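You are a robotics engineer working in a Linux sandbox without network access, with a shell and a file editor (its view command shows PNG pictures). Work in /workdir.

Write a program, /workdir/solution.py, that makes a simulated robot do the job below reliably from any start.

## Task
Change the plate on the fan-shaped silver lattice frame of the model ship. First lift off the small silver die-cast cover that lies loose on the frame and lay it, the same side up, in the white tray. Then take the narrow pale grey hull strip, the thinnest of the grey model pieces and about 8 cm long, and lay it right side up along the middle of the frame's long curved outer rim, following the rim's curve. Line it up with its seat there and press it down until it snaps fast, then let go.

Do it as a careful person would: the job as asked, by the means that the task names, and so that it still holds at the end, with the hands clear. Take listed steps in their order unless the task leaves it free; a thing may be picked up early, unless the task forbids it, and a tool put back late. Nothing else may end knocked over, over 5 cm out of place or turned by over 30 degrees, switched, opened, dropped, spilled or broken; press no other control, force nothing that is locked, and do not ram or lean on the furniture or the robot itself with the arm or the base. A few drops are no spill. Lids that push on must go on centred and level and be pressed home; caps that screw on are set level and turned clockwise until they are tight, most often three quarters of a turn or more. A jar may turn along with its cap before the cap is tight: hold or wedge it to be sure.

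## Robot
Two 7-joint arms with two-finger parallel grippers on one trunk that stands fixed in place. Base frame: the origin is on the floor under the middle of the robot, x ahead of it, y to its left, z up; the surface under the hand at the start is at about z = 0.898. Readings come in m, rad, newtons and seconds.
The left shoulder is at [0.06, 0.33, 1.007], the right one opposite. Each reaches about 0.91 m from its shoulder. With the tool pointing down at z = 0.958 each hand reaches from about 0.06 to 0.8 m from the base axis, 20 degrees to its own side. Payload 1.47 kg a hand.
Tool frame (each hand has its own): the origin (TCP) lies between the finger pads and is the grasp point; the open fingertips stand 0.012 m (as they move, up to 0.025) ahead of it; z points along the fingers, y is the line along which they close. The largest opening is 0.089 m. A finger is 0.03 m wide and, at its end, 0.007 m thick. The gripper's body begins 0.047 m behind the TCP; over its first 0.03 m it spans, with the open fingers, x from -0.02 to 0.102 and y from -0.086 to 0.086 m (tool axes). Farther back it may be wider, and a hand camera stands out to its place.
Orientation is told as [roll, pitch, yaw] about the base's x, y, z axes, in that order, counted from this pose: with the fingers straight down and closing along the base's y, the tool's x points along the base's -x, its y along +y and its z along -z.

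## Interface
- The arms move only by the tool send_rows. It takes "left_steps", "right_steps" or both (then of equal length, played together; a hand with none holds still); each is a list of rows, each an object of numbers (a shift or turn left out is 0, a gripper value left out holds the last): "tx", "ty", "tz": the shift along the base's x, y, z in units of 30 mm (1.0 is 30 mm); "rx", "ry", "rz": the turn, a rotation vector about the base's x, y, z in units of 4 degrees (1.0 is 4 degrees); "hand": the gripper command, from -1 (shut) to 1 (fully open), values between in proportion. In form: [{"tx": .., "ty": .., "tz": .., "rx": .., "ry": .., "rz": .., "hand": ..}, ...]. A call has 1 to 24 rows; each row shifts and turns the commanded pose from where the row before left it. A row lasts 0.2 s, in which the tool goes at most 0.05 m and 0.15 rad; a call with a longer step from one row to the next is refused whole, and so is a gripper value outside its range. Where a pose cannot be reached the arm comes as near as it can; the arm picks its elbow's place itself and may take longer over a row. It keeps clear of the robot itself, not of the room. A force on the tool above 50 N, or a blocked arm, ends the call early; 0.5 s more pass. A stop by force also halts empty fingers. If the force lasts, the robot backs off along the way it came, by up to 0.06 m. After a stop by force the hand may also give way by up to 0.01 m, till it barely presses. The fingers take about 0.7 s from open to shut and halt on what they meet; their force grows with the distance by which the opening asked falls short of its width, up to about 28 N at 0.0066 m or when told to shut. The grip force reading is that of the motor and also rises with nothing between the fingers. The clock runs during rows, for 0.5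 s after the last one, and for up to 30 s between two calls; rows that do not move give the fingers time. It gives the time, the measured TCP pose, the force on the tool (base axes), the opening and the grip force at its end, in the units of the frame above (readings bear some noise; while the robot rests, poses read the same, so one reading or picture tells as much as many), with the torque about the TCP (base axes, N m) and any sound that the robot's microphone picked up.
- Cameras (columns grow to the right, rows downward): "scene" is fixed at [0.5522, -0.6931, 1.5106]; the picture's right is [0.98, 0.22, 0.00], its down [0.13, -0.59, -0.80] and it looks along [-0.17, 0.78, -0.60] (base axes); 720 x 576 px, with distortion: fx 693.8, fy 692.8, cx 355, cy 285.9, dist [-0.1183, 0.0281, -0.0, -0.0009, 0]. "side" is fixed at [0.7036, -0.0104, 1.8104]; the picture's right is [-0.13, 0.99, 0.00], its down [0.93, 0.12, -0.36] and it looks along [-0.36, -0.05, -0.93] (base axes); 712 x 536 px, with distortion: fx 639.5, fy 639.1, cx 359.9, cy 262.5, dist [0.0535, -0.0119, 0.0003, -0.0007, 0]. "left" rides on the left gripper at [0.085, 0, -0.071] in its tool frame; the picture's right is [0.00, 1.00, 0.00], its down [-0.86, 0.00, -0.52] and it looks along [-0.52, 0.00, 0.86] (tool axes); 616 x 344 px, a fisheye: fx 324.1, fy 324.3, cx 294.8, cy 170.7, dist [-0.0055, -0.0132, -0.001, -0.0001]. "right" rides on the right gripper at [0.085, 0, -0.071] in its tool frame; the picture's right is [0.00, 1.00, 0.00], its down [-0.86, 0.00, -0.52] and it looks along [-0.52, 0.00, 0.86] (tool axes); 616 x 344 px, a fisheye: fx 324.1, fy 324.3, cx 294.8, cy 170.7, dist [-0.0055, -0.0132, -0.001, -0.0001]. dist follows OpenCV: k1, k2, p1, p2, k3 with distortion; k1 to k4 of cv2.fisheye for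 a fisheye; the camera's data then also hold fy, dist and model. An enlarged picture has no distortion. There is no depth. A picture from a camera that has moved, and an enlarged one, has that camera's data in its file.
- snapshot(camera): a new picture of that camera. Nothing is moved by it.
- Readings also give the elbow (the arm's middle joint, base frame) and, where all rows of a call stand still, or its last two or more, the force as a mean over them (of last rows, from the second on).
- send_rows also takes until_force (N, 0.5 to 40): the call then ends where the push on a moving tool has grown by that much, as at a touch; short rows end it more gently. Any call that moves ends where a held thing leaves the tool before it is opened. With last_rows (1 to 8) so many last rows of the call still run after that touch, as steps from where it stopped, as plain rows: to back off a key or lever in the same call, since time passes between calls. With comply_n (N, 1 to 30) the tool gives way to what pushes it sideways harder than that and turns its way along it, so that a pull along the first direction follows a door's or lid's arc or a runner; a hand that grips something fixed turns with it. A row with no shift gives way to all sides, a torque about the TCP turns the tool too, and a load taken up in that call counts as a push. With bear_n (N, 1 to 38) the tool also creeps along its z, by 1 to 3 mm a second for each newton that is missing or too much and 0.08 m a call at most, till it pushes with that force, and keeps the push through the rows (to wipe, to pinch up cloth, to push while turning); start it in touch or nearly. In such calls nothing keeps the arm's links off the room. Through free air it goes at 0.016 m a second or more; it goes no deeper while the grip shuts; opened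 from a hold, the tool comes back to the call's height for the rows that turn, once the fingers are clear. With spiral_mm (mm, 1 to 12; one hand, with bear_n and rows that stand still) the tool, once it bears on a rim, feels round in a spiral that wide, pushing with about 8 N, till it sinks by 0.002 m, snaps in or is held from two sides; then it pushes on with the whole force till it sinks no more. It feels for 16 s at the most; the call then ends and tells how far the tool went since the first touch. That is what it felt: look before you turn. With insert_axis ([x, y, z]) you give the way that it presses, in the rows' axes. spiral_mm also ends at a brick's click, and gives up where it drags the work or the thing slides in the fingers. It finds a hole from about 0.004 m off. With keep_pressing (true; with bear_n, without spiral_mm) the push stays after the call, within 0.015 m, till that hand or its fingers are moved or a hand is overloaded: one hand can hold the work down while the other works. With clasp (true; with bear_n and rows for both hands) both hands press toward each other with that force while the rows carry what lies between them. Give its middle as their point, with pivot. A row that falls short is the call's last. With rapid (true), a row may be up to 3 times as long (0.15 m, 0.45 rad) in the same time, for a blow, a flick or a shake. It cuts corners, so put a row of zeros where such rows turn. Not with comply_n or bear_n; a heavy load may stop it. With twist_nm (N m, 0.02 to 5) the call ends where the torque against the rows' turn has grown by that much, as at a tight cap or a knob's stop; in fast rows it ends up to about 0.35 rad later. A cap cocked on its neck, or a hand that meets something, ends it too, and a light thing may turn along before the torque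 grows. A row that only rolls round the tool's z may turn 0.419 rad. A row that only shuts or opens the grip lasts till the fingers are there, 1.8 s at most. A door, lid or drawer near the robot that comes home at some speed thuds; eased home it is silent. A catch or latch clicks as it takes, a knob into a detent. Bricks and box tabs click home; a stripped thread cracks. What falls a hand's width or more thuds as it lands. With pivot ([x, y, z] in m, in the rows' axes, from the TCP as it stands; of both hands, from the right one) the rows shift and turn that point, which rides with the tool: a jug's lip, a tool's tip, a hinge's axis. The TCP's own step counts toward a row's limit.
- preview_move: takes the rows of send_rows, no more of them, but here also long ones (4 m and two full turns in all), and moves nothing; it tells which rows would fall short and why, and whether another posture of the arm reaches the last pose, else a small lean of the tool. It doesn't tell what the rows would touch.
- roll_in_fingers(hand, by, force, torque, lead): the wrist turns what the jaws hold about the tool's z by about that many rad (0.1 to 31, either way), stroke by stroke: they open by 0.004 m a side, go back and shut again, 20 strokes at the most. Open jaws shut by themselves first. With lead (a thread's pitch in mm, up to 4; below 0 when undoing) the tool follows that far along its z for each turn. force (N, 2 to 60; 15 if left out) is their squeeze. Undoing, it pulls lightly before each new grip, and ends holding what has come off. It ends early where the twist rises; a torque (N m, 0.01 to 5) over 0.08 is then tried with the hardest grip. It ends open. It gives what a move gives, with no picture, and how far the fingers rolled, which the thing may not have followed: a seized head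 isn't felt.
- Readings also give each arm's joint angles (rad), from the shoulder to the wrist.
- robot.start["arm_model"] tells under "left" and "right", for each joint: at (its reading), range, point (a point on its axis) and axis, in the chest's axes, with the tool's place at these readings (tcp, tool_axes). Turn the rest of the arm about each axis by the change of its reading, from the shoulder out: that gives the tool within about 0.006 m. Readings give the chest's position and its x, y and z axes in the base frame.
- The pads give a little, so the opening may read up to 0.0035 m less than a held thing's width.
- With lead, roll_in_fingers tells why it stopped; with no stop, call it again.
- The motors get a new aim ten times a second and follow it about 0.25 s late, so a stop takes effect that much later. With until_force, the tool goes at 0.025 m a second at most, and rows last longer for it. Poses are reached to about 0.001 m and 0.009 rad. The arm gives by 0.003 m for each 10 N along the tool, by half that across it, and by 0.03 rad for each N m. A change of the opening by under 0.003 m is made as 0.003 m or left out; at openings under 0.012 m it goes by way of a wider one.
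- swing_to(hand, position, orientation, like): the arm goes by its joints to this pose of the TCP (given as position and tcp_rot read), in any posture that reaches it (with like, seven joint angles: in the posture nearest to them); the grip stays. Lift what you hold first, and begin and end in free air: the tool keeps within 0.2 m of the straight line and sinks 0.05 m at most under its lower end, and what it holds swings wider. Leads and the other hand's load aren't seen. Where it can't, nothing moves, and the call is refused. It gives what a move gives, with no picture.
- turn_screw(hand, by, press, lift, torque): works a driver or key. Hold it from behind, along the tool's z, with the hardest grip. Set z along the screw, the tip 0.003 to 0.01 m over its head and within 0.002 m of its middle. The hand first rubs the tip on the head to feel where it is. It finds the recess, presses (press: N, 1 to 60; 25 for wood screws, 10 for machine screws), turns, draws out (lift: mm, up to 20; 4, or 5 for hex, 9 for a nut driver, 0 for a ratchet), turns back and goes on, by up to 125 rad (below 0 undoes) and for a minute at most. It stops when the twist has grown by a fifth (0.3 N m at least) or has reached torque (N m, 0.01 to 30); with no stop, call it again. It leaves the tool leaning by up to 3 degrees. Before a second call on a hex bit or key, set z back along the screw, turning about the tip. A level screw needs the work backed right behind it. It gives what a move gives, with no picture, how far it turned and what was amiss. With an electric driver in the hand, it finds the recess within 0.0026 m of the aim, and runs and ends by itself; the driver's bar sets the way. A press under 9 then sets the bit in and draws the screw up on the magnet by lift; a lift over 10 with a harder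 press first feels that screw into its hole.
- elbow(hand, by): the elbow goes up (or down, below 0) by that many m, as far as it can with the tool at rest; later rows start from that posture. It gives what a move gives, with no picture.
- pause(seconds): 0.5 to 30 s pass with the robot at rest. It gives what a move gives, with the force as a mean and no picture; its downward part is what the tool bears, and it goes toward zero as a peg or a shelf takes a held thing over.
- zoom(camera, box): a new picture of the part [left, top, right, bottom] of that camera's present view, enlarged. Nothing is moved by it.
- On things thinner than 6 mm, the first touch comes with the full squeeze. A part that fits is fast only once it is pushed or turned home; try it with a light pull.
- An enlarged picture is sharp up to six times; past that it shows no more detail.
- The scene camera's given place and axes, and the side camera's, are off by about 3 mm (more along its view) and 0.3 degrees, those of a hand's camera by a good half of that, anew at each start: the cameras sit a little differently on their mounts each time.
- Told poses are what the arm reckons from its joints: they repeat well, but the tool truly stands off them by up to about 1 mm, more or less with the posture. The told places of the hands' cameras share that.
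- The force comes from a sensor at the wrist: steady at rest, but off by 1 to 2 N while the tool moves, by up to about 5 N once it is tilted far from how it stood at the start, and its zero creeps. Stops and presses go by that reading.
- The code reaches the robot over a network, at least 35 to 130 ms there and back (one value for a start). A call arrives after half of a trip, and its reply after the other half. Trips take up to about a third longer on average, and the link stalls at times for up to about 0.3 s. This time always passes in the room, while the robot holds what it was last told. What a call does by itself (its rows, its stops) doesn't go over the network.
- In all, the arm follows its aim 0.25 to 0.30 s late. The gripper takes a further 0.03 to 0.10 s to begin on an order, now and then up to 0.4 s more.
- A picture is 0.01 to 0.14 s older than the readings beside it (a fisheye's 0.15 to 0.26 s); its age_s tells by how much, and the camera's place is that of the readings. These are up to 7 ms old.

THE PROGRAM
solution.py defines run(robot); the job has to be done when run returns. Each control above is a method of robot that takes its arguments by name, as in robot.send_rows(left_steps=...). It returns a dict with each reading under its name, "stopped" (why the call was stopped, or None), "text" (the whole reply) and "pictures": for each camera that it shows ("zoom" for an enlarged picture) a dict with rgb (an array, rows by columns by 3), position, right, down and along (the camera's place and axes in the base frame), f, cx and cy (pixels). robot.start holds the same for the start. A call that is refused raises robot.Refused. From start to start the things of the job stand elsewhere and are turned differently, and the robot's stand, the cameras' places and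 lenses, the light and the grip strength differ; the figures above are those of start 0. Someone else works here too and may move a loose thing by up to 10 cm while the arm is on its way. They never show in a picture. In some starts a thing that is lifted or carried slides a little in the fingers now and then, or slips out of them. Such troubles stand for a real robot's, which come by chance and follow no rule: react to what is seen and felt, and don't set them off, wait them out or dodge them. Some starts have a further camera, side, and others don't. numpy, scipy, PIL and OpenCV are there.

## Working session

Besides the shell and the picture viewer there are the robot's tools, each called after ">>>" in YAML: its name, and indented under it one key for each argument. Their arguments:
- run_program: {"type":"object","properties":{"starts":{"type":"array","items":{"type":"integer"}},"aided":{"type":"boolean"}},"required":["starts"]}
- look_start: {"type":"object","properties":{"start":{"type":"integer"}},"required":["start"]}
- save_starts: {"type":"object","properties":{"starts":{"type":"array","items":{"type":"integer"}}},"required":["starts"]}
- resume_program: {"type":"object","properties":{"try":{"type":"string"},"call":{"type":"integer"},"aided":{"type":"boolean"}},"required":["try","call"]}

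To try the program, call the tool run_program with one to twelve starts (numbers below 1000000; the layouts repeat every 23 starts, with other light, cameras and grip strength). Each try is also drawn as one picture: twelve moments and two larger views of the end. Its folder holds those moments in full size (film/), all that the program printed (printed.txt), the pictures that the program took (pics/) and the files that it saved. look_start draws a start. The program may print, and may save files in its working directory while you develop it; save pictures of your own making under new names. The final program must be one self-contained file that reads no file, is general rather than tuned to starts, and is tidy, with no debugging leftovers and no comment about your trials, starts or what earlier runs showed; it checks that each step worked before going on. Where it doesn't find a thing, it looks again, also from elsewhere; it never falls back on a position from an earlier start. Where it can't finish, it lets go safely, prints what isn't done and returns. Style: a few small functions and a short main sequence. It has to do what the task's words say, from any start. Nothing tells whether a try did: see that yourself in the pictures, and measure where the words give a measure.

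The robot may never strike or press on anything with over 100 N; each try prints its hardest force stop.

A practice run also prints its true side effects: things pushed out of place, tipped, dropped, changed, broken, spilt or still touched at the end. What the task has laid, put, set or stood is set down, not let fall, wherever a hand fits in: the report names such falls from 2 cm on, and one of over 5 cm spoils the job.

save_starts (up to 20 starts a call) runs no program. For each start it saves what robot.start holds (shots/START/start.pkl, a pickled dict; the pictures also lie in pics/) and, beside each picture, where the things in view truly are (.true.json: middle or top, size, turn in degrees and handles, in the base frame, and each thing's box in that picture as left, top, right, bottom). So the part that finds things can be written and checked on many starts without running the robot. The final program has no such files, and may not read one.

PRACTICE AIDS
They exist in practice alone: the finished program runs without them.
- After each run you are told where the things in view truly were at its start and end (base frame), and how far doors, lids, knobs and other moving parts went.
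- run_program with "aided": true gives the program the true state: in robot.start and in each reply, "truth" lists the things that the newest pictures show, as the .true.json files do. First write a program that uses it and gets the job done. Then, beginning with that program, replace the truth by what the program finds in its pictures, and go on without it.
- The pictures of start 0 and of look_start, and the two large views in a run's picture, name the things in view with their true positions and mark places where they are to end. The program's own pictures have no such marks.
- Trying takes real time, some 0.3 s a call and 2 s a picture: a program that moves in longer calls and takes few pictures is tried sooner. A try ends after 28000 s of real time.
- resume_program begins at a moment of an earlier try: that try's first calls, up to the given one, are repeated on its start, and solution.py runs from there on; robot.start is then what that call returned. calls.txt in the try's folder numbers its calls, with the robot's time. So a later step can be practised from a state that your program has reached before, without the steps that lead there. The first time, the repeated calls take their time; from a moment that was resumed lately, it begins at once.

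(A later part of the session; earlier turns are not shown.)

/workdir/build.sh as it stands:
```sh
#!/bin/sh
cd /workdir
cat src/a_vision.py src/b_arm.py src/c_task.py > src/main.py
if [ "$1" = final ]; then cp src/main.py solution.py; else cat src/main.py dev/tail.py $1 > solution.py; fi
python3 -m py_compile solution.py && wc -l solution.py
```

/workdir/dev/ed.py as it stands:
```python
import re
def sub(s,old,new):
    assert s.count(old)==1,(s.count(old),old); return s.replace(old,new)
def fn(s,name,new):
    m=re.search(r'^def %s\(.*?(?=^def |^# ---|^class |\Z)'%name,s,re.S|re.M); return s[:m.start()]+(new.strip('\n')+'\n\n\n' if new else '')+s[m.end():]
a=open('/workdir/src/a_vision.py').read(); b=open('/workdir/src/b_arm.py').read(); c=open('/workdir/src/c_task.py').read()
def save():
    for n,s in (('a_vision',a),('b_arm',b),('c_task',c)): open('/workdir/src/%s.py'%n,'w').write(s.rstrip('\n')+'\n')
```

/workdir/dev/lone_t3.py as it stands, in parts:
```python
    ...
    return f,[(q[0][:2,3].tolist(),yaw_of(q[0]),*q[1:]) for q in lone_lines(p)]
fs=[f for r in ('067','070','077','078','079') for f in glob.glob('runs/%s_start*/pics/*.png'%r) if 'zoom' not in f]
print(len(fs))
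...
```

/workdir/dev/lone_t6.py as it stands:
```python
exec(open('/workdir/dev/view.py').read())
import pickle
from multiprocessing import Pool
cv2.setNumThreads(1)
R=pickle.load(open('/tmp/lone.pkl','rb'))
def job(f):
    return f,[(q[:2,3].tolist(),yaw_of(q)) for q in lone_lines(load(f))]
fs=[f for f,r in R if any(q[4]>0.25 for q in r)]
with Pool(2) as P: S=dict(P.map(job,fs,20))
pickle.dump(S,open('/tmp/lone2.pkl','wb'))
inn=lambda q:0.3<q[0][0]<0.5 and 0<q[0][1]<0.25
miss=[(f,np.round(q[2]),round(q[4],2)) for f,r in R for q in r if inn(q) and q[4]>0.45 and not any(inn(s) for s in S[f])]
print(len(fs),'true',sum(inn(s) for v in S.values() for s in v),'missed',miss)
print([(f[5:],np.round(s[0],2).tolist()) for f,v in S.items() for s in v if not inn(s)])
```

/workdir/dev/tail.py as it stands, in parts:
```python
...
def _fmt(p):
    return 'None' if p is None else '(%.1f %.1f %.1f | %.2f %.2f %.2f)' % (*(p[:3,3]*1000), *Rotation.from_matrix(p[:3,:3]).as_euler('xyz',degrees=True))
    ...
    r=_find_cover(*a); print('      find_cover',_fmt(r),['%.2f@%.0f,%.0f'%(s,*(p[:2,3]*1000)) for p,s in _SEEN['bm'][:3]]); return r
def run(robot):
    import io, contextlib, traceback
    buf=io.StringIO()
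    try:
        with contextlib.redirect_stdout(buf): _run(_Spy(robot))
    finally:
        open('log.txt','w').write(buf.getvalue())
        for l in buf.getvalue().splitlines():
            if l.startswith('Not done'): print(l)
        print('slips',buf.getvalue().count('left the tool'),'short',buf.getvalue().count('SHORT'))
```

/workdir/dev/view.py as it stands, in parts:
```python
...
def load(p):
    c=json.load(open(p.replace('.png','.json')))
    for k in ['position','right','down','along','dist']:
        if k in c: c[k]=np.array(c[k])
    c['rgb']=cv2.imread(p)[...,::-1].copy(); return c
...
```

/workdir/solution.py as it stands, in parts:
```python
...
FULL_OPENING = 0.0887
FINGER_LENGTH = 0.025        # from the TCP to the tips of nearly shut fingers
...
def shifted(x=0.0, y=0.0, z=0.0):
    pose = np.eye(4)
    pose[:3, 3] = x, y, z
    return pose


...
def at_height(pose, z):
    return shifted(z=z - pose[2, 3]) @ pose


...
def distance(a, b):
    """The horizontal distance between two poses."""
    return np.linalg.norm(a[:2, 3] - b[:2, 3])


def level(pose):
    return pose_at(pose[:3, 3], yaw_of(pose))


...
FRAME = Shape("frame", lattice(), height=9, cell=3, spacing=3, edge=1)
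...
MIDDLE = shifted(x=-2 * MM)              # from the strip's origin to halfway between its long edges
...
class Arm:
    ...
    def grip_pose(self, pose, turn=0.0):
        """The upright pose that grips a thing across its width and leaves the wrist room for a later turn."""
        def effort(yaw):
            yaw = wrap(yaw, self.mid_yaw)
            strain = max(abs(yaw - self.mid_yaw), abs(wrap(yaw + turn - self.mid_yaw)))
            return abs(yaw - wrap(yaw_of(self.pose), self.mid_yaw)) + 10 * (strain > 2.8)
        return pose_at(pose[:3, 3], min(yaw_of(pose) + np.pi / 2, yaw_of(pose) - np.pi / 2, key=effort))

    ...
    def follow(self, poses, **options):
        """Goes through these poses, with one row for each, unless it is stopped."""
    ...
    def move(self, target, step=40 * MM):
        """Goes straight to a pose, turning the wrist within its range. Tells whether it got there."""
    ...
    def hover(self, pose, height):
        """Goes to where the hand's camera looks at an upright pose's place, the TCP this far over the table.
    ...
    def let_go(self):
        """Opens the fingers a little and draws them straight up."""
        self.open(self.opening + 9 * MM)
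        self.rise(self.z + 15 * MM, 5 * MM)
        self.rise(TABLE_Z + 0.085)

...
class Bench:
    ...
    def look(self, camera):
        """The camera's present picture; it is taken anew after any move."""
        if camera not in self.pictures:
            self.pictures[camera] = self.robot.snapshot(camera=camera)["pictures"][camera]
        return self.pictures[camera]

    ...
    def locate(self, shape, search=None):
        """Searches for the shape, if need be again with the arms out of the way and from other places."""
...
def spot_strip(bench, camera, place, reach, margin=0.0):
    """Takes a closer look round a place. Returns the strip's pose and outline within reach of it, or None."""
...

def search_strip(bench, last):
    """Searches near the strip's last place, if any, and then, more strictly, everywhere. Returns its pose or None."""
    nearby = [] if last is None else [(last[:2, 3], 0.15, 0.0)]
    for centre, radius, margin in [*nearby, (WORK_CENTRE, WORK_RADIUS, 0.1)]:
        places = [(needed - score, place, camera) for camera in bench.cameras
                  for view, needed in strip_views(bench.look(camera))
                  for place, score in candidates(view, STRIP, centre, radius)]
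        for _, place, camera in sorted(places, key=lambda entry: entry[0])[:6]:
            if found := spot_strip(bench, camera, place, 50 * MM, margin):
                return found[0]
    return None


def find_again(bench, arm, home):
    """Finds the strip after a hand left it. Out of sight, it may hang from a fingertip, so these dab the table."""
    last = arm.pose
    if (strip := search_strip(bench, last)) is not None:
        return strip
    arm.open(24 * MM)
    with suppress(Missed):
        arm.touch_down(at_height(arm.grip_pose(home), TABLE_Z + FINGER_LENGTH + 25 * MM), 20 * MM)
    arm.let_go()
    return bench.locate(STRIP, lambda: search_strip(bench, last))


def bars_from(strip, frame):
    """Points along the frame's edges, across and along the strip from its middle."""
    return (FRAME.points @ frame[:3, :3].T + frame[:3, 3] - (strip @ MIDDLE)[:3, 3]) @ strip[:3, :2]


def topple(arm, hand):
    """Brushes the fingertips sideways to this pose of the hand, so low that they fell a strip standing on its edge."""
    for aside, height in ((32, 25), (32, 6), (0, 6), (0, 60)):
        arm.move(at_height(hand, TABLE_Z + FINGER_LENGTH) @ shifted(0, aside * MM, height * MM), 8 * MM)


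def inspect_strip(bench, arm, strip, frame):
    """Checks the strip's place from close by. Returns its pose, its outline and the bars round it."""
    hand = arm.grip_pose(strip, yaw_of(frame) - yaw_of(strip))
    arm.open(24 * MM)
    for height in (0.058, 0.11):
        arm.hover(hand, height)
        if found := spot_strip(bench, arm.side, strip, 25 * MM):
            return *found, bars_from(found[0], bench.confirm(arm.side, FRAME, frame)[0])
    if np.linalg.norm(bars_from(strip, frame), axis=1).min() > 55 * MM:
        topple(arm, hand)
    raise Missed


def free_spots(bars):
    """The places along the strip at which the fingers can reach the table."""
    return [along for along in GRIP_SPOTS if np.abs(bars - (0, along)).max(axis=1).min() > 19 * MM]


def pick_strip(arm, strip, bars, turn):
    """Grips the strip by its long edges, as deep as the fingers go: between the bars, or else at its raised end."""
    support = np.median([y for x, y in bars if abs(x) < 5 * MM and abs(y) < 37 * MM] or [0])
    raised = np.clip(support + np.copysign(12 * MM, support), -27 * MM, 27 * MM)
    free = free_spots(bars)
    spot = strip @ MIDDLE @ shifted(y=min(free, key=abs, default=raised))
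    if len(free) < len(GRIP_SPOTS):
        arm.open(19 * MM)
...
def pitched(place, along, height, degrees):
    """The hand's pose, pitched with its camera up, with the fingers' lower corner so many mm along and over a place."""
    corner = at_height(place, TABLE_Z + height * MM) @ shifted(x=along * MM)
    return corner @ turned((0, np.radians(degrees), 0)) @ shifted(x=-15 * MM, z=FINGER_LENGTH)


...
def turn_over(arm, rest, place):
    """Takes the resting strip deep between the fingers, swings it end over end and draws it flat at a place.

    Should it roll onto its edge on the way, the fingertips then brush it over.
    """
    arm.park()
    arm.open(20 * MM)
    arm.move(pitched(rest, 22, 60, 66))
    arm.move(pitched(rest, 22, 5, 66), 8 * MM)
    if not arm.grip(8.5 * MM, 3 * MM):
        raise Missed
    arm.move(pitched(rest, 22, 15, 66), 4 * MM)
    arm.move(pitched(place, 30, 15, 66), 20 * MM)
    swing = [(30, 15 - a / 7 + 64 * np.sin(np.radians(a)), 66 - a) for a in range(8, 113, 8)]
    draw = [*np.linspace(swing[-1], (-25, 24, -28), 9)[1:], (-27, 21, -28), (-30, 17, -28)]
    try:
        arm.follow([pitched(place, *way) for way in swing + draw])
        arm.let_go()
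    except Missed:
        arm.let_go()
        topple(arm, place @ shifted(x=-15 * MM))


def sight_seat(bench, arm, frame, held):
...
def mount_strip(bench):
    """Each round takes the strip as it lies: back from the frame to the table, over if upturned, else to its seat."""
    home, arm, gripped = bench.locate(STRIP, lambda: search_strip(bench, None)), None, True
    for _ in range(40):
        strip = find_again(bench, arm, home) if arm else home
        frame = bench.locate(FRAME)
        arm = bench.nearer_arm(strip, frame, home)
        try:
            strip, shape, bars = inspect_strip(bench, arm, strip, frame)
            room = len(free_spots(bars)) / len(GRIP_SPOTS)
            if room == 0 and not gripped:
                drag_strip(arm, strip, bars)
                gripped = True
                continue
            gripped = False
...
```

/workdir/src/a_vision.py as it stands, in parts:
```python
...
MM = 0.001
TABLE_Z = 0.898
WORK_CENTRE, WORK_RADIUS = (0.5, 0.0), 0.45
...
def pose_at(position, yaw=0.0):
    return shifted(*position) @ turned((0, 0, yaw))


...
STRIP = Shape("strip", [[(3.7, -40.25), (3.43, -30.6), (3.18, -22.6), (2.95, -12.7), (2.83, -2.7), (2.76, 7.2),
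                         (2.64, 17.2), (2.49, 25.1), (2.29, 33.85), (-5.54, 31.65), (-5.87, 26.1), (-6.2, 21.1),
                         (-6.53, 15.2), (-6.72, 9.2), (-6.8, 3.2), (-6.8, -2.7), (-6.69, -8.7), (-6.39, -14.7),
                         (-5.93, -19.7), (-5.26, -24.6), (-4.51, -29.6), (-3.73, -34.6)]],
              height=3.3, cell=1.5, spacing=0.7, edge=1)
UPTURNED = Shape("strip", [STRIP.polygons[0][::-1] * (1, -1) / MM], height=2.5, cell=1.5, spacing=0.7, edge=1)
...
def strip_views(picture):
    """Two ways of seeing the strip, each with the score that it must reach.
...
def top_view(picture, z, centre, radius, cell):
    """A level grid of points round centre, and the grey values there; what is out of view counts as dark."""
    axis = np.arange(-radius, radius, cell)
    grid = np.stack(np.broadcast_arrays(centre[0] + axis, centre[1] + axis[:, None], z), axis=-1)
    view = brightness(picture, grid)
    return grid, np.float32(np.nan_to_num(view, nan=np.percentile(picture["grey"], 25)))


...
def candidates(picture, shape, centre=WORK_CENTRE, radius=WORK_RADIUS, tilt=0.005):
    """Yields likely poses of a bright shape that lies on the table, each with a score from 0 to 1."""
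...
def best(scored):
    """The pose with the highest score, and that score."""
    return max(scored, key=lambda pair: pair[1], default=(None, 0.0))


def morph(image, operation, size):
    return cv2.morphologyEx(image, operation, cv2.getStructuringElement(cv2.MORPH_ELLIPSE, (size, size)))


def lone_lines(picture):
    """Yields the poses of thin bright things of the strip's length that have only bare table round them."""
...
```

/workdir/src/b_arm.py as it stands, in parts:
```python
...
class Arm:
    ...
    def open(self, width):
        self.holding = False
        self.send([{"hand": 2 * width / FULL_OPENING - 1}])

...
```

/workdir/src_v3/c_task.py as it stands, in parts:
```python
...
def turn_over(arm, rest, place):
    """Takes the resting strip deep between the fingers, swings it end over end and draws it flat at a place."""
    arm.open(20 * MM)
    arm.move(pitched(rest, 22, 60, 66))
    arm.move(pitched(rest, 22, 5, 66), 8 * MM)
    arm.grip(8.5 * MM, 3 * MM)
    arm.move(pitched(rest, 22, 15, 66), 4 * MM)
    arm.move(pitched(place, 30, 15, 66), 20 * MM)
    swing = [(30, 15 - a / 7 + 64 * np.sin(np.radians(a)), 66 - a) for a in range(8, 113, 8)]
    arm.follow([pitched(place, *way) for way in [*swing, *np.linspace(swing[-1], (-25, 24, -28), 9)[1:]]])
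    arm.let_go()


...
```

```bash
cd /workdir; cat > /tmp/e.py <<'E'
exec(open('dev/ed.py').read())
a=fn(a,'lone_lines','''def lone_lines(picture):
    """Yields the poses of thin bright things of the strip's length that have only bare table round them."""
    grid, view = top_view(picture, TABLE_Z + STRIP.height, WORK_CENTRE, WORK_RADIUS, MM)
    view = np.log(cv2.GaussianBlur(view, (0, 0), 1) + 10)
    edges, ridges = morph(view, cv2.MORPH_GRADIENT, 5) > 0.25, morph(view, cv2.MORPH_TOPHAT, 17) > 0.4
    count, patches = cv2.connectedComponents(morph(np.uint8(edges), cv2.MORPH_DILATE, 15))
    for patch in (patches == number for number in range(1, count)):
        (x, y), size, degrees = cv2.minAreaRect(np.float32(grid[patch & edges][:, :2]))
        if 66 * MM < max(size) < 95 * MM and min(size) < 25 * MM and (patch & ridges).sum() > 200:
            yield pose_at((x, y, TABLE_Z + STRIP.height), np.radians(degrees + 90 * np.argmin(size)))
''')
save()
E
python3 /tmp/e.py; ./build.sh >/dev/null; sed -i 's/q\[4\]>0.25/q[4]>0.15/' dev/lone_t6.py; time python3 dev/lone_t6.py
```

```text
1028 true 826 missed [('runs/077_start93/pics/067_right.png', array([22., 63.]), 0.8), ('runs/078_start1/pics/047_right.png', array([20., 56.]), 0.63), ('runs/079_start16/pics/325_left.png', array([29., 81.]), 0.48), ('runs/079_start16/pics/338_left.png', array([28., 80.]), 0.51)]
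[('067_start76/pics/000_scene.png', [0.18, -0.37]), ('067_start80/pics/000_left.png', [0.26, 0.41]), ('067_start70/pics/038_side.png', [0.06, -0.01]), ('067_start70/pics/054_side.png', [0.06, -0.01]), ('067_start70/pics/047_side.png', [0.06, -0.01]), ('067_start70/pics/000_side.png', [0.06, -0.01]), ('070_start80/pics/000_left.png', [0.26, 0.41]), ('077_start100/pics/000_right.png', [0.25, -0.41]), ('077_start99/pics/000_scene.png', [0.19, 0.35]), ('078_start72/pics/139_left.png', [0.51, 0.04]), ('078_start72/pics/339_left.png', [0.51, 0.04]), ('078_start7/pics/150_scene.png', [0.18, -0.37]), ('078_start7/pics/046_scene.png', [0.18, -0.37]), ('078_start7/pics/038_scene.png', [0.18, -0.37]), ('078_start7/pics/031_scene.png', [0.18, -0.37]), ('078_start80/pics/000_left.png', [0.26, 0.41]), ('079_start16/pics/000_left.png', [0.25, 0.41]), ('079_start16/pics/500_scene.png', [0.36, 0.44])]
real	1m35.532s
user	2m49.019s
sys	0m18.835s
```

```bash
cd /workdir; cat > dev/lone_t7.py <<'E'
exec(open('/workdir/dev/view.py').read())
import pickle
S=pickle.load(open('/tmp/lone2.pkl','rb'))
inn=lambda q:0.3<q[0][0]<0.5 and 0<q[0][1]<0.25
for f,v in S.items():
    for s in v:
        if not inn(s):
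            print(f[5:],np.round(s[0],2),['%.2f'%best((p,sc) for sh in (STRIP,UPTURNED) for p,sc in candidates(view,sh,s[0],0.075,tilt=0.1))[1] for view,n in strip_views(load(f))])
# how many cameras see it in the start pictures and at the first search
import re
for d in sorted(glob.glob('runs/07[79]_start*')):
    fs=sorted(glob.glob(d+'/pics/*.png'),key=lambda f:int(f.split('/')[-1].split('_')[0]))
    fs=[f for f in fs if 'zoom' not in f]
    print(d[5:],' '.join(f.split('/')[-1][:-4].replace('_','')[:5]+('+' if any(inn(s) for s in S.get(f,[])) else '-') for f in fs[:22]))
E
time python3 dev/lone_t7.py
```

```text
067_start76/pics/000_scene.png [ 0.18 -0.37] ['0.43', '0.41']
067_start80/pics/000_left.png [0.26 0.41] ['0.57', '0.11']
067_start70/pics/038_side.png [ 0.06 -0.01] ['0.33', '0.19']
067_start70/pics/054_side.png [ 0.06 -0.01] ['0.33', '0.27']
067_start70/pics/047_side.png [ 0.06 -0.01] ['0.32', '0.37']
067_start70/pics/000_side.png [ 0.06 -0.01] ['0.33', '0.30']
070_start80/pics/000_left.png [0.26 0.41] ['0.57', '0.10']
077_start100/pics/000_right.png [ 0.25 -0.41] ['0.55', '0.39']
077_start99/pics/000_scene.png [0.19 0.35] ['0.40', '0.34']
078_start72/pics/139_left.png [0.51 0.04] ['0.17', '0.00']
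078_start72/pics/339_left.png [0.51 0.04] ['0.18', '0.15']
078_start7/pics/150_scene.png [ 0.18 -0.37] ['0.44', '0.36']
078_start7/pics/046_scene.png [ 0.18 -0.37] ['0.44', '0.43']
078_start7/pics/038_scene.png [ 0.18 -0.37] ['0.45', '0.37']
078_start7/pics/031_scene.png [ 0.18 -0.37] ['0.45', '0.40']
078_start80/pics/000_left.png [0.26 0.41] ['0.57', '0.10']
079_start16/pics/000_left.png [0.25 0.41] ['0.56', '0.06']
079_start16/pics/500_scene.png [0.36 0.44] ['0.25', '0.26']
077_start100 000sc+ 000le+ 000ri+ 000si+ 006ri- 010ri- 022ri- 033sc+ 034ri- 035le+ 036si+ 039ri- 040sc+ 041le+ 043si+ 052le- 063le- 072le- 085le-
077_start101 000sc+ 000le+ 000ri+ 000si+ 006ri- 010ri- 023ri- 034sc+ 035ri+ 036le+ 037si+ 042sc+ 043ri- 044le+ 045si+ 049ri- 050sc+ 051le+ 053si+ 058ri- 069ri- 079ri-
077_start102 000sc+ 000le+ 000ri+ 000si- 006ri- 010ri- 022ri- 033sc+ 034ri- 035le+ 036si+ 040sc+ 041ri- 042le+ 043si+ 047ri- 048sc+ 049le+ 051si+ 060le- 071le- 080le-
077_start103 000sc+ 000le+ 000ri+ 000si- 006ri- 010ri- 023sc+ 024ri- 025le+ 026si+ 029ri- 033ri- 045ri- 057sc+ 058ri- 059le+ 060si+ 063ri- 064sc+ 065le+ 067si+ 073sc+
077_start92 000sc+ 000le+ 000ri+ 000si- 006ri- 010ri- 022ri- 033sc+ 034ri- 035le+ 036si+ 039ri- 040sc+ 041le+ 043si+ 049sc+ 050ri- 051le+ 052si+ 056ri- 067ri- 077ri-
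077_start93 000sc+ 000le+ 000ri+ 000si- 007ri- 010ri- 023ri- 033sc+ 034ri- 035le+ 036si+ 039ri- 043ri- 055ri- 066sc+ 067ri- 068le+ 069si+ 074sc+ 075ri- 076le+ 077si+
077_start94 000sc+ 000le+ 000ri+ 000si+ 006ri- 010ri- 022ri- 033sc+ 034ri- 035le+ 036si+ 040sc+ 041ri- 042le+ 043si+ 047ri- 048sc+ 049le+ 051si- 057ri- 069ri- 071ri-
077_start95 000sc+ 000le+ 000ri+ 000si+ 006ri- 010ri- 022ri- 038sc+ 039ri- 040le+ 041si+ 046sc+ 047ri+ 048le+ 049si+ 053ri- 054sc+ 055le+ 057si+ 063sc+ 064ri+ 065le+
077_start96 000sc+ 000le+ 000ri+ 000si+ 006ri- 010ri- 022ri- 034sc+ 035ri- 036le+ 037si+ 044le- 045sc+ 046ri- 047si- 056ri- 067ri- 077ri- 088ri-
077_start97 000sc+ 000le+ 000ri+ 000si+ 006ri- 010ri- 022ri- 034sc+ 035ri- 036le+ 037si+ 044le- 045sc+ 046ri- 047si+ 053le- 064le- 073le- 115le-
077_start98 000sc+ 000le+ 000ri+ 000si- 006ri- 010ri- 022ri- 033sc+ 034ri- 035le+ 036si+ 039ri- 040sc+ 041le+ 043si+ 049ri- 060ri- 062ri- 071ri- 086ri-
077_start99 000sc+ 000le+ 000ri+ 000si- 006ri- 010ri- 022ri- 033sc+ 034ri+ 035le+ 036si+ 041sc+ 042ri- 043le+ 044si+ 048ri- 049sc+ 050le+ 052si+ 058sc+ 059ri- 060le+
079_start12 000sc+ 000le+ 000ri+ 000si- 006ri- 010ri- 022ri- 035sc+ 036ri+ 037le+ 038si+ 043sc+ 044ri- 045le+ 046si+ 050ri- 051sc+ 052le+ 054si+ 060ri- 071ri- 080ri-
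079_start13 000sc+ 000le+ 000ri+ 000si+ 006ri- 010ri- 022ri- 033sc+ 034ri- 035le+ 036si+ 043le- 044sc+ 045ri- 046si- 055ri- 066ri- 075ri- 089ri-
079_start14 000sc+ 000le+ 000ri+ 000si+ 006ri- 010ri- 023ri- 033sc+ 034ri- 035le+ 036si+ 040sc+ 041ri+ 042le+ 043si+ 047ri- 048sc+ 049le+ 051si+ 060le- 071le- 080le-
079_start15 000sc+ 000le+ 000ri+ 000si- 007ri- 010ri- 023ri- 033sc+ 034ri+ 035le+ 036si+ 041sc+ 042ri- 043le+ 044si+ 048ri- 049sc+ 050le+ 052si+ 061le- 072le- 074le-
079_start16 000sc+ 000le+ 000ri+ 000si+ 006ri- 010ri- 022ri- 033sc+ 034ri- 035le+ 036si+ 040sc+ 041ri- 042le+ 043si+ 047ri- 048sc+ 049le+ 051si+ 057sc+ 058ri- 059le+
079_start17 000sc+ 000le+ 000ri+ 000si+ 006ri- 010ri- 022ri- 033sc+ 034ri+ 035le+ 036si+ 039ri- 040sc+ 041le+ 043si+ 049ri- 060ri- 069ri- 081ri-
079_start18 000sc+ 000le+ 000ri+ 000si+ 006ri- 010ri- 022ri- 033sc+ 034ri+ 035le+ 036si+ 040ri- 041sc+ 042le+ 044si+ 050ri- 061ri- 071ri- 083ri-
079_start19 000sc+ 000le+ 000ri+ 000si+ 006ri- 010ri- 022ri- 033sc+ 034ri- 035le+ 036si+ 039ri- 040sc+ 041le+ 043si+ 052le- 063le- 072le- 084le-
079_start20 000sc+ 000le+ 000ri+ 000si- 006ri- 010ri- 022ri- 033sc+ 034ri- 035le+ 036si+ 039ri- 040sc+ 041le+ 043si+ 052le- 063le- 072le- 084le-
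079_start21 000sc+ 000le+ 000ri+ 000si+ 006ri- 010ri- 022ri- 033sc+ 034ri- 035le+ 036si+ 040sc+ 041ri+ 042le+ 043si+ 047ri- 048sc+ 049le+ 051si+ 057ri- 068ri- 071ri-
real	0m10.100s
user	0m10.138s
sys	0m0.120s
```

```bash
cd /workdir; cat > /tmp/e.py <<'E'
exec(open('dev/ed.py').read())
c=fn(c,'search_strip','''def bars_from(strip, frame):
    """Points along the frame's edges, across and along the strip from its middle."""
    return (FRAME.points @ frame[:3, :3].T + frame[:3, 3] - (strip @ MIDDLE)[:3, 3]) @ strip[:3, :2]


def search_table(bench, last):
    """The strip's pose if it lies alone on the bare table, or None.

    Standing on its edge it can't be told by its outline; then it will do that two cameras show a line there.
    """
    lines = sorted(((line, camera) for camera in bench.cameras for line in lone_lines(bench.look(camera))),
                   key=lambda pair: distance(pair[0], last))
    for line, camera in lines:
        if found := spot_strip(bench, camera, line, 25 * MM, margin=0.1):
            return found[0]
    return next((a for a, _ in lines if sum(distance(a, b) < 20 * MM for b, _ in lines) > 1), None)


def search_frame(bench, frame, last):
    """The strip's pose if it lies on or by the frame, or None. Far from its last place it has to show more clearly."""
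    for centre, radius, margin in ((last, 0.15, 0.0), (frame @ shifted(x=-0.08), 0.22, 0.1)):
        places = [(needed - score, place, camera) for camera in bench.cameras
                  for view, needed in strip_views(bench.look(camera))
                  for place, score in candidates(view, STRIP, centre[:2, 3], radius)
                  if np.any(np.all(np.abs(bars_from(place, frame)) < (40 * MM, 70 * MM), axis=1))]
        for _, place, camera in sorted(places, key=lambda entry: entry[0])[:6]:
            if found := spot_strip(bench, camera, place, 50 * MM, margin):
                return found[0]
    return None


def search_strip(bench, frame, last):
    """Searches the bare table and the frame only, so that no hand is led among the other things."""
    strip = search_table(bench, last)
    return search_frame(bench, frame, last) if strip is None else strip
''')
i=c.rindex('def bars_from'); j=c.index('def topple'); c=c[:i]+c[j:]
c=sub(c,'def find_again(bench, arm, home):','def find_again(bench, arm, frame, home):')
c=c.replace('search_strip(bench, last)','search_strip(bench, frame, last)')
c=fn(c,'topple','''def topple(arm, strip, bars):
    """Fells the strip where it stands on its edge: the shut fingertips brush it from the side away from the frame."""
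    away = -np.sign(min(bars, key=np.linalg.norm)[0])
    arm.open(0)
    for aside, height in ((22, 25), (22, 6), (0, 6), (0, 60)):
        hand = arm.grip_pose(strip @ shifted(x=away * aside * MM))
        arm.move(at_height(hand, TABLE_Z + FINGER_LENGTH + height * MM), 8 * MM)
''')
c=sub(c,'''    if np.linalg.norm(bars_from(strip, frame), axis=1).min() > 55 * MM:
        topple(arm, hand)
''','''    for line in lone_lines(bench.look(arm.side)):
        if distance(line, strip) < 25 * MM:
            topple(arm, line, bars_from(line, frame))
''')
c=sub(c,'''    home, arm, gripped = bench.locate(STRIP, lambda: search_strip(bench, None)), None, True
    for _ in range(40):
        strip = find_again(bench, arm, home) if arm else home
        frame = bench.locate(FRAME)
''','''    frame, arm, gripped = bench.locate(FRAME), None, True
    strip = home = bench.locate(STRIP, lambda: search_strip(bench, frame, frame))
    for _ in range(40):
        if arm:
            strip, frame = find_again(bench, arm, frame, home), bench.locate(FRAME)
''')
c=sub(c,'''    """Takes the resting strip deep between the fingers, swings it end over end and draws it flat at a place.

    Should it roll onto its edge on the way, the fingertips then brush it over.
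    """''','''    """Takes the resting strip deep between the fingers, swings it end over end and draws it flat at a place."""''')
c=sub(c,'''    try:
        arm.follow([pitched(place, *way) for way in swing + draw])
        arm.let_go()
    except Missed:
        arm.let_go()
        topple(arm, place @ shifted(x=-15 * MM))
''','''    arm.follow([pitched(place, *way) for way in swing + draw])
    arm.let_go()
''')
save()
E
python3 /tmp/e.py; cat dev/x_mount.py; cat > dev/withhome.sh <<'E'
#!/bin/sh
# withhome.sh homeX homeY armIndex   (resume right after a loss)
cd /workdir; ./build.sh "dev/x_mount.py $4"
sed -i "s/    strip = home = bench.locate(STRIP, lambda: search_strip(bench, frame, frame))/    home, arm = pose_at(($1, $2, 0.9), 0), bench.arms[$3]; arm.let_go(); arm.open(FULL_OPENING); arm.hover(level(arm.pose), 0.12)/" solution.py; grep -c "home, arm = pose_at" solution.py
E
python3 - <<'E'
s=open('/workdir/dev/tail.py').read()
if '_lone' not in s:
    s=s.replace("def run(robot):","""_lone=lone_lines
def lone_lines(picture):
    r=list(_lone(picture))
    if r: print('      lone',np.round(picture['position'],2).tolist(),[_fmt(q) for q in r])
    return r
def run(robot):""")
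    open('/workdir/dev/tail.py','w').write(s)
E
sh dev/withhome.sh 0.40 0.145 1
```

```text
import pickle
def _bench(robot):
    st=pickle.load(open('/workdir/shots/0/start.pkl','rb'))
    s=dict(robot.start); s['arm_model']=st['arm_model']; s['pictures']={k:None for k in ('scene','left','right')}
    robot.start=s
    b=Bench(robot); b.pictures.clear(); return b
def _run(robot):
    bench=_bench(robot)
    try: mount_strip(bench)
    except Unfinished as t: print('Not done',t)
    for arm in bench.arms: arm.park()
    bench.look('scene')
925 solution.py
1
```

```bash
cd /workdir; for f in 057_scene 058_right 064_right 081_scene; do python3 -c "
import json;c=json.load(open('runs/079_start16/pics/$f.json'));print('$f',c['position'])"; done; ls runs/079_start16/pics | grep -E '^0[5-9].*png' | tr '\n' ' '
```

```text
057_scene [0.9602, 0.0976, 1.6956]
058_right [0.2464, -0.4495, 1.238]
064_right [0.4025, 0.2329, 1.0276]
081_scene [0.9602, 0.0976, 1.6956]
051_side.png 052_zoom.png 057_scene.png 058_right.png 059_left.png 060_side.png 064_right.png 065_zoom.png 081_scene.png 082_right.png 083_left.png 084_side.png 085_zoom.png 086_zoom.png 087_zoom.png 088_zoom.png 089_zoom.png 091_zoom.png 092_zoom.png 094_zoom.png 095_zoom.png 096_zoom.png 097_zoom.png 098_zoom.png 
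```

>>> resume_program:
  try: "079_start16"
  call: 64
  aided: true

```text
start 16: the program crashed; ended at 109 s after 4 calls; force stops 0; side effects: spine strip tipped; picture: runs/080_start16/film.png
truly, at the start (base frame, m): die-cast hull cover middle [0.421, -0.173, 0.912], turned -90.0 degrees; parts tray top [0.67, -0.05, 0.903], turned -90.0 degrees; metal ship frame middle [0.39, -0.172, 0.903], turned -90.0 degrees; narrow hull strip middle [0.399, 0.148, 0.899], turned -90.0 degrees; strip of black tape middle [0.599, -0.211, 0.9], turned -90.0 degrees; tweezers middle [0.646, 0.08, 0.905], turned -21.0 degrees; tweezers leg middle [0.641, 0.088, 0.905], turned to -0.0 degrees (shut 0.0, open 5.0); phone middle [0.645, 0.243, 0.906], turned -96.0 degrees; nipper handle middle [0.661, -0.227, 0.904], turned to -0.0 degrees (shut 0.0, open 16.0); remote number 9 key middle [0.701, 0.16, 0.917], slid to -0.0 (shut 0.0, open 0.001); computer mouse middle [0.661, -0.337, 0.918], turned -78.0 degrees; remote number 8 key middle [0.704, 0.17, 0.917], slid to -0.0 (shut 0.0, open 0.001); remote number 7 key middle [0.707, 0.181, 0.917], slid to -0.0 (shut 0.0, open 0.001); remote number 6 key middle [0.711, 0.157, 0.917], slid to -0.0 (shut 0.0, open 0.001); measuring cup middle [0.714, 0.11, 0.916], turned -90.0 degrees; remote number 5 key middle [0.714, 0.167, 0.917], slid to -0.0 (shut 0.0, open 0.001)
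truly, at the end (base frame, m): die-cast hull cover middle [0.669, -0.048, 0.909], turned -91.0 degrees; parts tray top [0.67, -0.05, 0.903], turned -90.0 degrees; metal ship frame middle [0.39, -0.172, 0.903], turned -90.0 degrees; narrow hull strip middle [0.42, 0.065, 0.902], turned -91.0 degrees; tweezers middle [0.646, 0.08, 0.905], turned -21.0 degrees; tweezers leg middle [0.641, 0.088, 0.905], turned to -0.0 degrees (shut 0.0, open 5.0); parts tray middle [0.67, -0.05, 0.91], turned -90.0 degrees; strip of black tape middle [0.599, -0.211, 0.9], turned -90.0 degrees; measuring cup middle [0.714, 0.11, 0.916], turned -90.0 degrees; nipper handle middle [0.661, -0.227, 0.904], turned to -0.0 degrees (shut 0.0, open 16.0); bridge deck middle [0.398, 0.663, 0.907], turned -90.0 degrees; remote number 9 key middle [0.701, 0.16, 0.917], slid to -0.0 (shut 0.0, open 0.001); wooden stick middle [0.723, 0.127, 0.911], turned 141.0 degrees; remote number 6 key middle [0.711, 0.157, 0.917], slid to -0.0 (shut 0.0, open 0.001); remote number 8 key middle [0.704, 0.17, 0.917], slid to -0.0 (shut 0.0, open 0.001); long screwdriver middle [0.693, 0.146, 0.904], turned 156.0 degrees
truly, parts that move: tweezers leg turns from 0 (shut) to 5 (open) degrees: -0 at the start, -0 to -0 on the way, -0 at the end; nipper handle turns from 0 (shut) to 16 (open) degrees: -0 at the start, -0 to -0 on the way, -0 at the end; remote number 9 key slides from 0 (shut) to 1 (open) mm: -0 at the start, -0 to -0 on the way, -0 at the end; remote number 8 key slides from 0 (shut) to 1 (open) mm: -0 at the start, -0 to -0 on the way, -0 at the end; remote number 7 key slides from 0 (shut) to 1 (open) mm: -0 at the start, -0 to -0 on the way, -0 at the end; remote number 6 key slides from 0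 (shut) to 1 (open) mm: -0 at the start, -0 to -0 on the way, -0 at the end; remote number 5 key slides from 0 (shut) to 1 (open) mm: -0 at the start, -0 to -0 on the way, -0 at the end; work light key slides from 0 (shut) to 1 (open) mm: -0 at the start, -0 to -0 on the way, -0 at the end
slips 0 short 0
Traceback (most recent call last):
  File "solution.py", line 907, in run
    with contextlib.redirect_stdout(buf): _run(_Spy(robot))
                                          ~~~~^^^^^^^^^^^^^
  File "solution.py", line 922, in _run
    try: mount_strip(bench)
         ~~~~~~~~~~~^^^^^^^
  File "solution.py", line 808, in mount_strip
    home, arm = pose_at((0.40, 0.145, 0.9), 0), bench.arms[1]; arm.let_go(); arm.open(FULL_OPENING); arm.hover(level(arm.pose), 0.12)
                                                               ~~~~~~~~~~^^
  File "solution.py", line 428, in let_go
    self.open(self.opening + 9 * MM)
    ~~~~~~~~~^^^^^^^^^^^^^^^^^^^^^^^
  File "solution.py", line 367, in open
    self.send([{"hand": 2 * width / FULL_OPENING - 1}])
    ~~~~~~~~~^^^^^^^^^^^^^^^^^^^^^^^^^^^^^^^^^^^^^^^^^^
  File "solution.py", line 358, in send
    self.reply = self.robot.send_rows(**{f"{self.side}_steps": rows}, **options)
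                 ~~~~~~~~~~~~~~~~~~~~^^^^^^^^^^^^^^^^^^^^^^^^^^^^^^^^^^^^^^^^^^^
  File "solution.py", line 869, in call
    r=getattr(s.r,name)(**kw); _N[0]+=1
Refused: 1.2051860202931226 is not a number from -1 to 1
```

```bash
cd /workdir; cat > /tmp/e.py <<'E'
exec(open('dev/ed.py').read())
b=sub(b,'''{"hand": 2 * width / FULL_OPENING - 1}''','''{"hand": min(2 * width / FULL_OPENING - 1, 1)}''')
save()
E
python3 /tmp/e.py; sh dev/withhome.sh 0.40 0.145 1
```

```text
925 solution.py
1
```

>>> resume_program:
  try: "079_start16"
  call: 64
  aided: true

```text
start 16: the program ran to its end; ended at 248 s after 105 calls; force stops 0; side effects: none; picture: runs/081_start16/film.png
truly, at the start (base frame, m): die-cast hull cover middle [0.421, -0.173, 0.912], turned -90.0 degrees; parts tray top [0.67, -0.05, 0.903], turned -90.0 degrees; metal ship frame middle [0.39, -0.172, 0.903], turned -90.0 degrees; narrow hull strip middle [0.399, 0.148, 0.899], turned -90.0 degrees; strip of black tape middle [0.599, -0.211, 0.9], turned -90.0 degrees; tweezers middle [0.646, 0.08, 0.905], turned -21.0 degrees; tweezers leg middle [0.641, 0.088, 0.905], turned to -0.0 degrees (shut 0.0, open 5.0); phone middle [0.645, 0.243, 0.906], turned -96.0 degrees; nipper handle middle [0.661, -0.227, 0.904], turned to -0.0 degrees (shut 0.0, open 16.0); remote number 9 key middle [0.701, 0.16, 0.917], slid to -0.0 (shut 0.0, open 0.001); computer mouse middle [0.661, -0.337, 0.918], turned -78.0 degrees; remote number 8 key middle [0.704, 0.17, 0.917], slid to -0.0 (shut 0.0, open 0.001); remote number 7 key middle [0.707, 0.181, 0.917], slid to -0.0 (shut 0.0, open 0.001); remote number 6 key middle [0.711, 0.157, 0.917], slid to -0.0 (shut 0.0, open 0.001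); measuring cup middle [0.714, 0.11, 0.916], turned -90.0 degrees; remote number 5 key middle [0.714, 0.167, 0.917], slid to -0.0 (shut 0.0, open 0.001)
truly, at the end (base frame, m): die-cast hull cover middle [0.669, -0.048, 0.909], turned -91.0 degrees; parts tray top [0.67, -0.05, 0.903], turned -90.0 degrees; metal ship frame middle [0.39, -0.172, 0.903], turned -90.0 degrees; model holder stand middle [0.61, -0.492, 0.93], turned -90.0 degrees; pipette middle [0.593, 0.458, 0.905], turned 8.0 degrees; white charging plug middle [0.577, 0.519, 0.9], turned 180.0 degrees; work light key middle [0.623, 0.493, 0.936], slid to -0.0 (shut 0.0, open 0.001); mixing cup middle [0.631, 0.44, 0.92], turned -50.0 degrees; cable clip middle [0.607, 0.355, 0.906], turned -62.0 degrees; black pigment tub middle [0.584, -0.639, 0.922], turned -90.0 degrees; pocket work light middle [0.643, 0.488, 0.915], turned -90.0 degrees; narrow hull strip middle [0.476, -0.174, 0.909], turned -89.0 degrees; hand drill grip middle [0.647, -0.491, 0.914], turned -86.0 degrees; work light dimmer key middle [0.667, 0.493, 0.936], slid to -0.0 (shut 0.0, open 0.001); pink sanding stick middle [0.651, -0.435, 0.902], turned -28.0 degrees; lamp remote key middle [0.663, 0.393, 0.922], slid to -0.0 (shut 0.0, open 0.001)
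truly, parts that move: tweezers leg turns from 0 (shut) to 5 (open) degrees: -0 at the start, -0 to -0 on the way, -0 at the end; nipper handle turns from 0 (shut) to 16 (open) degrees: -0 at the start, -0 to -0 on the way, -0 at the end; remote number 9 key slides from 0 (shut) to 1 (open) mm: -0 at the start, -0 to -0 on the way, -0 at the end; remote number 8 key slides from 0 (shut) to 1 (open) mm: -0 at the start, -0 to -0 on the way, -0 at the end; remote number 7 key slides from 0 (shut) to 1 (open) mm: -0 at the start, -0 to -0 on the way, -0 at the end; remote number 6 key slides from 0 (shut) to 1 (open) mm: -0 at the start, -0 to -0 on the way, -0 at the end; remote number 5 key slides from 0 (shut) to 1 (open) mm: -0 at the start, -0 to -0 on the way, -0 at the end; remote number 3 key slides from 0 (shut) to 1 (open) mm: -0 at the start, -0 to -0 on the way, -0 at the end
slips 1 short 0
```

```bash
cd /workdir; cut -c1-190 runs/081_start16/log.txt | head -90; python3 dev/rounds.py 081
```

```text
      TRUE die-cast hull cover ([0.669, -0.048, 0.909], -91.0, 0)
      TRUE parts tray ([0.67, -0.05], -90.0)
      TRUE metal ship frame ([0.39, -0.172, 0.903], -90.0, 0)
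      TRUE narrow hull strip ([0.42, 0.065, 0.902], -91.0, 90)
  1 snapshot {'camera': 'scene'}
      find frame (484.5 -173.5 908.2 | -0.06 -0.01 0.07) 0.88 0.60
  2 snapshot {'camera': 'left'}
  3 snapshot {'camera': 'right'}
      find frame (481.1 -168.0 908.7 | -0.00 -0.18 0.12) 0.70 0.59
  4 110.4 R send<open n=1  p=[421.7, -18.9, 1017.6] rot=[-0.1, -0.1, -89.8] F=[-0.1, 0.0, -0.3] op=88.8 g=0  
  5 111.6 R send<follow n=3  p=[421.5, -18.9, 1033.4] rot=[-0.1, -0.1, -89.8] F=[0.0, -0.2, -0.2] op=88.8 g=0  
  6 112.4 R send<open n=1  p=[421.6, -18.9, 1033.0] rot=[-0.1, -0.1, -89.8] F=[-0.1, -0.2, -0.1] op=88.8 g=0  
  7 113.2 R send<follow n=1  p=[421.7, -19.1, 1017.5] rot=[-0.1, -0.1, -89.9] F=[-0.1, 0.0, -0.3] op=88.8 g=0  
  8 snapshot {'camera': 'scene'}
      lone [0.96, 0.1, 1.7] ['(422.0 63.5 901.3 | 0.00 0.00 180.00)']
  9 snapshot {'camera': 'left'}
      lone [0.24, 0.45, 1.24] ['(425.0 56.0 901.3 | 0.00 0.00 178.75)']
 10 snapshot {'camera': 'right'}
 11 zoom {'camera': 'left', 'box': [1, 139, 74, 175]}
      findZ strip (426.2 56.5 900.5 | 2.44 24.97 1.90) 0.39 0.01
      findZ UPT (426.6 52.9 899.6 | 1.05 24.00 0.85) 0.33 0.00
      findZg strip (423.7 55.8 900.5 | 7.26 -24.47 171.98) 0.50 0.13
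      findZg UPT (424.1 55.8 899.7 | 3.93 -24.58 176.32) 0.49 0.13
 12 zoom {'camera': 'scene', 'box': [371, 315, 448, 354]}
      findZ strip (418.8 64.4 901.3 | 0.13 0.06 -2.79) 0.20 0.00
      findZ UPT (420.9 56.3 900.6 | 0.14 -0.92 178.57) 0.36 0.00
      findZg strip (425.8 66.1 901.8 | -1.73 0.19 -1.42) 0.44 0.27
      findZg UPT (424.7 62.4 900.4 | 1.58 0.23 -1.68) 0.45 0.28
      find frame (484.5 -173.5 908.2 | -0.06 -0.01 0.07) 0.87 0.59
      find frame (481.2 -168.0 908.7 | -0.01 -0.16 0.13) 0.70 0.59
 13 118.2 R send<open n=1  p=[421.5, -18.9, 1017.7] rot=[-0.1, -0.1, -89.8] F=[-0.1, 0.1, 0.3] op=23.7 g=0  
 14 119.4 R send<follow n=3  p=[425.4, 55.4, 955.7] rot=[0.0, 0.3, -91.1] F=[0.0, -0.1, 0.2] op=23.7 g=0  
 15 snapshot {'camera': 'right'}
 16 zoom {'camera': 'right', 'box': [159, 122, 419, 252]}
      findZ strip (421.7 62.4 900.4 | -3.80 0.54 177.69) 0.33 0.01
      findZ UPT (405.3 110.0 900.5 | -0.00 0.00 91.43) 0.01 0.00
      findZg strip (419.0 68.4 899.7 | 2.46 -1.71 -2.29) 0.40 0.12
      findZg UPT (418.9 62.7 899.5 | 1.71 0.70 -0.33) 0.41 0.33
 17 120.8 R send<follow n=1  p=[425.6, 55.6, 968.3] rot=[0.1, 0.5, -91.1] F=[-0.1, -0.1, 0.1] op=23.7 g=0  
 18 121.6 R send<follow n=1  p=[424.0, 56.0, 1007.8] rot=[0.1, -0.4, -91.6] F=[0.1, 0.1, -0.1] op=23.7 g=0  
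 19 snapshot {'camera': 'right'}
 20 zoom {'camera': 'right', 'box': [190, 87, 394, 189]}
      findZ strip (402.5 116.0 901.3 | 0.00 0.00 88.00) 0.00 0.00
      findZ UPT (419.9 82.4 900.4 | 0.24 -0.03 -0.51) 0.24 0.01
      findZg strip (419.5 68.5 898.8 | 2.46 0.76 -2.14) 0.42 0.08
      findZg UPT (419.4 63.5 899.0 | 2.60 -0.90 -0.37) 0.43 0.33
      lone [0.43, 0.14, 1.08] ['(422.8 67.4 901.3 | 0.00 0.00 178.21)']
 21 123.9 R send<open n=1  p=[424.3, 56.1, 1008.1] rot=[0.1, -0.4, -91.6] F=[0.2, 0.2, 0.1] op=0.0 g=23  
 22 126.3 R send<follow n=9  p=[400.9, 68.2, 948.0] rot=[-0.1, 0.0, -91.6] F=[0.1, -0.2, 0.1] op=0.0 g=22  
 23 127.5 R send<follow n=3  p=[401.4, 68.0, 928.8] rot=[-0.2, -0.1, -91.6] F=[0.1, -0.1, 0.1] op=0.0 g=23  
 24 128.7 R send<follow n=3  p=[423.1, 67.1, 929.1] rot=[0.4, 0.1, -92.1] F=[0.1, -0.5, 0.3] op=0.0 g=23  
      TRUE narrow hull strip ([0.425, 0.065, 0.899], -91.0, 178)
 25 130.7 R send<follow n=7  p=[422.7, 67.2, 983.4] rot=[-0.1, 0.0, -91.6] F=[0.0, -0.1, -0.3] op=0.0 g=23  
 26 131.8 R send<open n=1  p=[422.8, 67.2, 983.4] rot=[-0.1, 0.0, -91.6] F=[0.0, -0.2, -0.1] op=9.9 g=0  
 27 133.2 R send<follow n=4  p=[422.5, 67.0, 998.2] rot=[-0.1, 0.0, -91.6] F=[0.0, -0.4, -0.2] op=9.9 g=0  
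 28 134.6 R send<open n=1  p=[422.5, 67.0, 998.2] rot=[-0.1, 0.0, -91.6] F=[0.0, -0.2, 0.2] op=88.3 g=0  
 29 135.4 R send<follow n=1  p=[423.2, 67.0, 1018.1] rot=[-0.1, 0.0, -91.6] F=[0.1, -0.5, -0.1] op=88.3 g=0  
 30 snapshot {'camera': 'scene'}
 31 snapshot {'camera': 'left'}
      lone [0.24, 0.45, 1.24] ['(426.5 61.5 901.3 | 0.00 0.00 180.00)']
 32 snapshot {'camera': 'right'}
      lone [0.43, 0.15, 1.09] ['(426.4 68.4 901.3 | 0.00 0.00 178.53)']
 33 zoom {'camera': 'right', 'box': [198, 81, 394, 179]}
      findZ strip (424.8 67.9 902.2 | -0.26 -0.52 177.63) 0.77 0.00
      findZ UPT (424.9 71.4 902.2 | -1.22 1.52 179.53) 0.96 0.00
      find frame (484.6 -173.5 908.3 | -0.06 -0.01 0.07) 0.90 0.62
      find frame (481.3 -167.9 908.1 | -0.09 -0.16 0.17) 0.69 0.42
 34 139.4 R send<open n=1  p=[423.3, 67.1, 1018.4] rot=[-0.1, 0.0, -91.6] F=[0.0, -0.3, 0.0] op=24.4 g=0  
 35 140.4 R send<follow n=2  p=[424.8, 71.4, 956.3] rot=[0.1, 0.2, -90.6] F=[0.3, 0.0, 0.7] op=24.4 g=0  
 36 snapshot {'camera': 'right'}
 37 zoom {'camera': 'right', 'box': [160, 125, 420, 255]}
      findZ strip (424.4 67.9 901.6 | 0.13 -1.32 177.63) 0.75 0.00
      findZ UPT (424.5 71.5 901.4 | -0.90 2.26 179.54) 0.93 0.00
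      fit frame (484.6 -173.5 908.3 | 0.00 0.00 0.07) -> (481.9 -166.9 909.3 | -0.01 -0.01 0.98) 0.07
 38 141.9 R send<follow n=2  p=[425.9, 71.6, 942.4] rot=[0.0, 0.1, -90.1] F=[-0.1, -0.5, 0.2] op=24.4 g=0  
 39 146.8 R send<touch_down n=24 {'until_force': 2.5} p=[426.2, 71.9, 923.1] rot=[0.0, 0.1, -90.1] F=[-0.2, -0.2, 0.6] op=24.4 g=0 STOP the force on t 
 40 148.1 R send<touch_down n=10 {'until_force': 2.5} p=[426.1, 71.9, 923.1] rot=[0.0, 0.1, -90.1] F=[-0.3, -0.5, 0.7] op=24.4 g=0 STOP the force on t 
 41 148.9 R send<pick_strip n=1  p=[426.2, 72.0, 923.1] rot=[0.0, 0.1, -90.1] F=[0.0, -0.3, 1.6] op=24.4 g=0  
 42 150.3 R send<open n=1  p=[426.0, 71.9, 923.0] rot=[0.0, 0.1, -90.1] F=[0.2, -0.1, 0.6] op=9.2 g=18  
      TRUE narrow hull strip ([0.426, 0.065, 0.899], -89.0, 178)
 43 151.9 R send<follow n=5  p=[426.2, 71.8, 942.0] rot=[0.1, 0.1, -90.1] F=[0.0, -0.2, -0.1] op=9.2 g=19  
      TRUE narrow hull strip ([0.426, 0.065, 0.918], -89.0, 178)
 44 156.5 R send<follow n=20  p=[366.1, -92.8, 941.8] rot=[-0.4, -0.3, 112.7] F=[0.1, 0.1, 0.1] op=9.2 g=19  
      TRUE narrow hull strip ([0.365, -0.088, 0.918], 113.0, 177)
 45 159.7 R send<touch_down n=24 {'until_force': 2.5} p=[366.1, -92.1, 932.0] rot=[-0.3, -0.3, 112.9] F=[0.1, 0.0, 0.3] op=9.2 g=19 STOP the force on t 
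      TRUE narrow hull strip ([0.365, -0.088, 0.908], 114.0, 178)
 46 161.0 R send<touch_down n=19 {'until_force': 2.5} p=[366.2, -92.1, 932.0] rot=[-0.3, -0.3, 112.9] F=[-0.1, -0.2, 0.2] op=9.2 g=19 STOP the force on t 
 47 162.0 R send<open n=1  p=[366.2, -92.1, 932.2] rot=[-0.3, -0.3, 112.9] F=[0.0, 0.0, 0.5] op=18.3 g=0  
 48 163.4 R send<follow n=4  p=[365.6, -92.3, 947.3] rot=[-0.4, -0.3, 112.9] F=[0.0, -0.2, 0.3] op=18.3 g=0  
      TRUE narrow hull strip ([0.365, -0.088, 0.908], 114.0, 177)Traceback (most recent call last):
  File "/workdir/dev/rounds.py", line 4, in <module>
    for l in open(f'/workdir/runs/{run}/log.txt'):
             ~~~~^^^^^^^^^^^^^^^^^^^^^^^^^^^^^^^^
FileNotFoundError: [Errno 2] No such file or directory: '/workdir/runs/081/log.txt'
```

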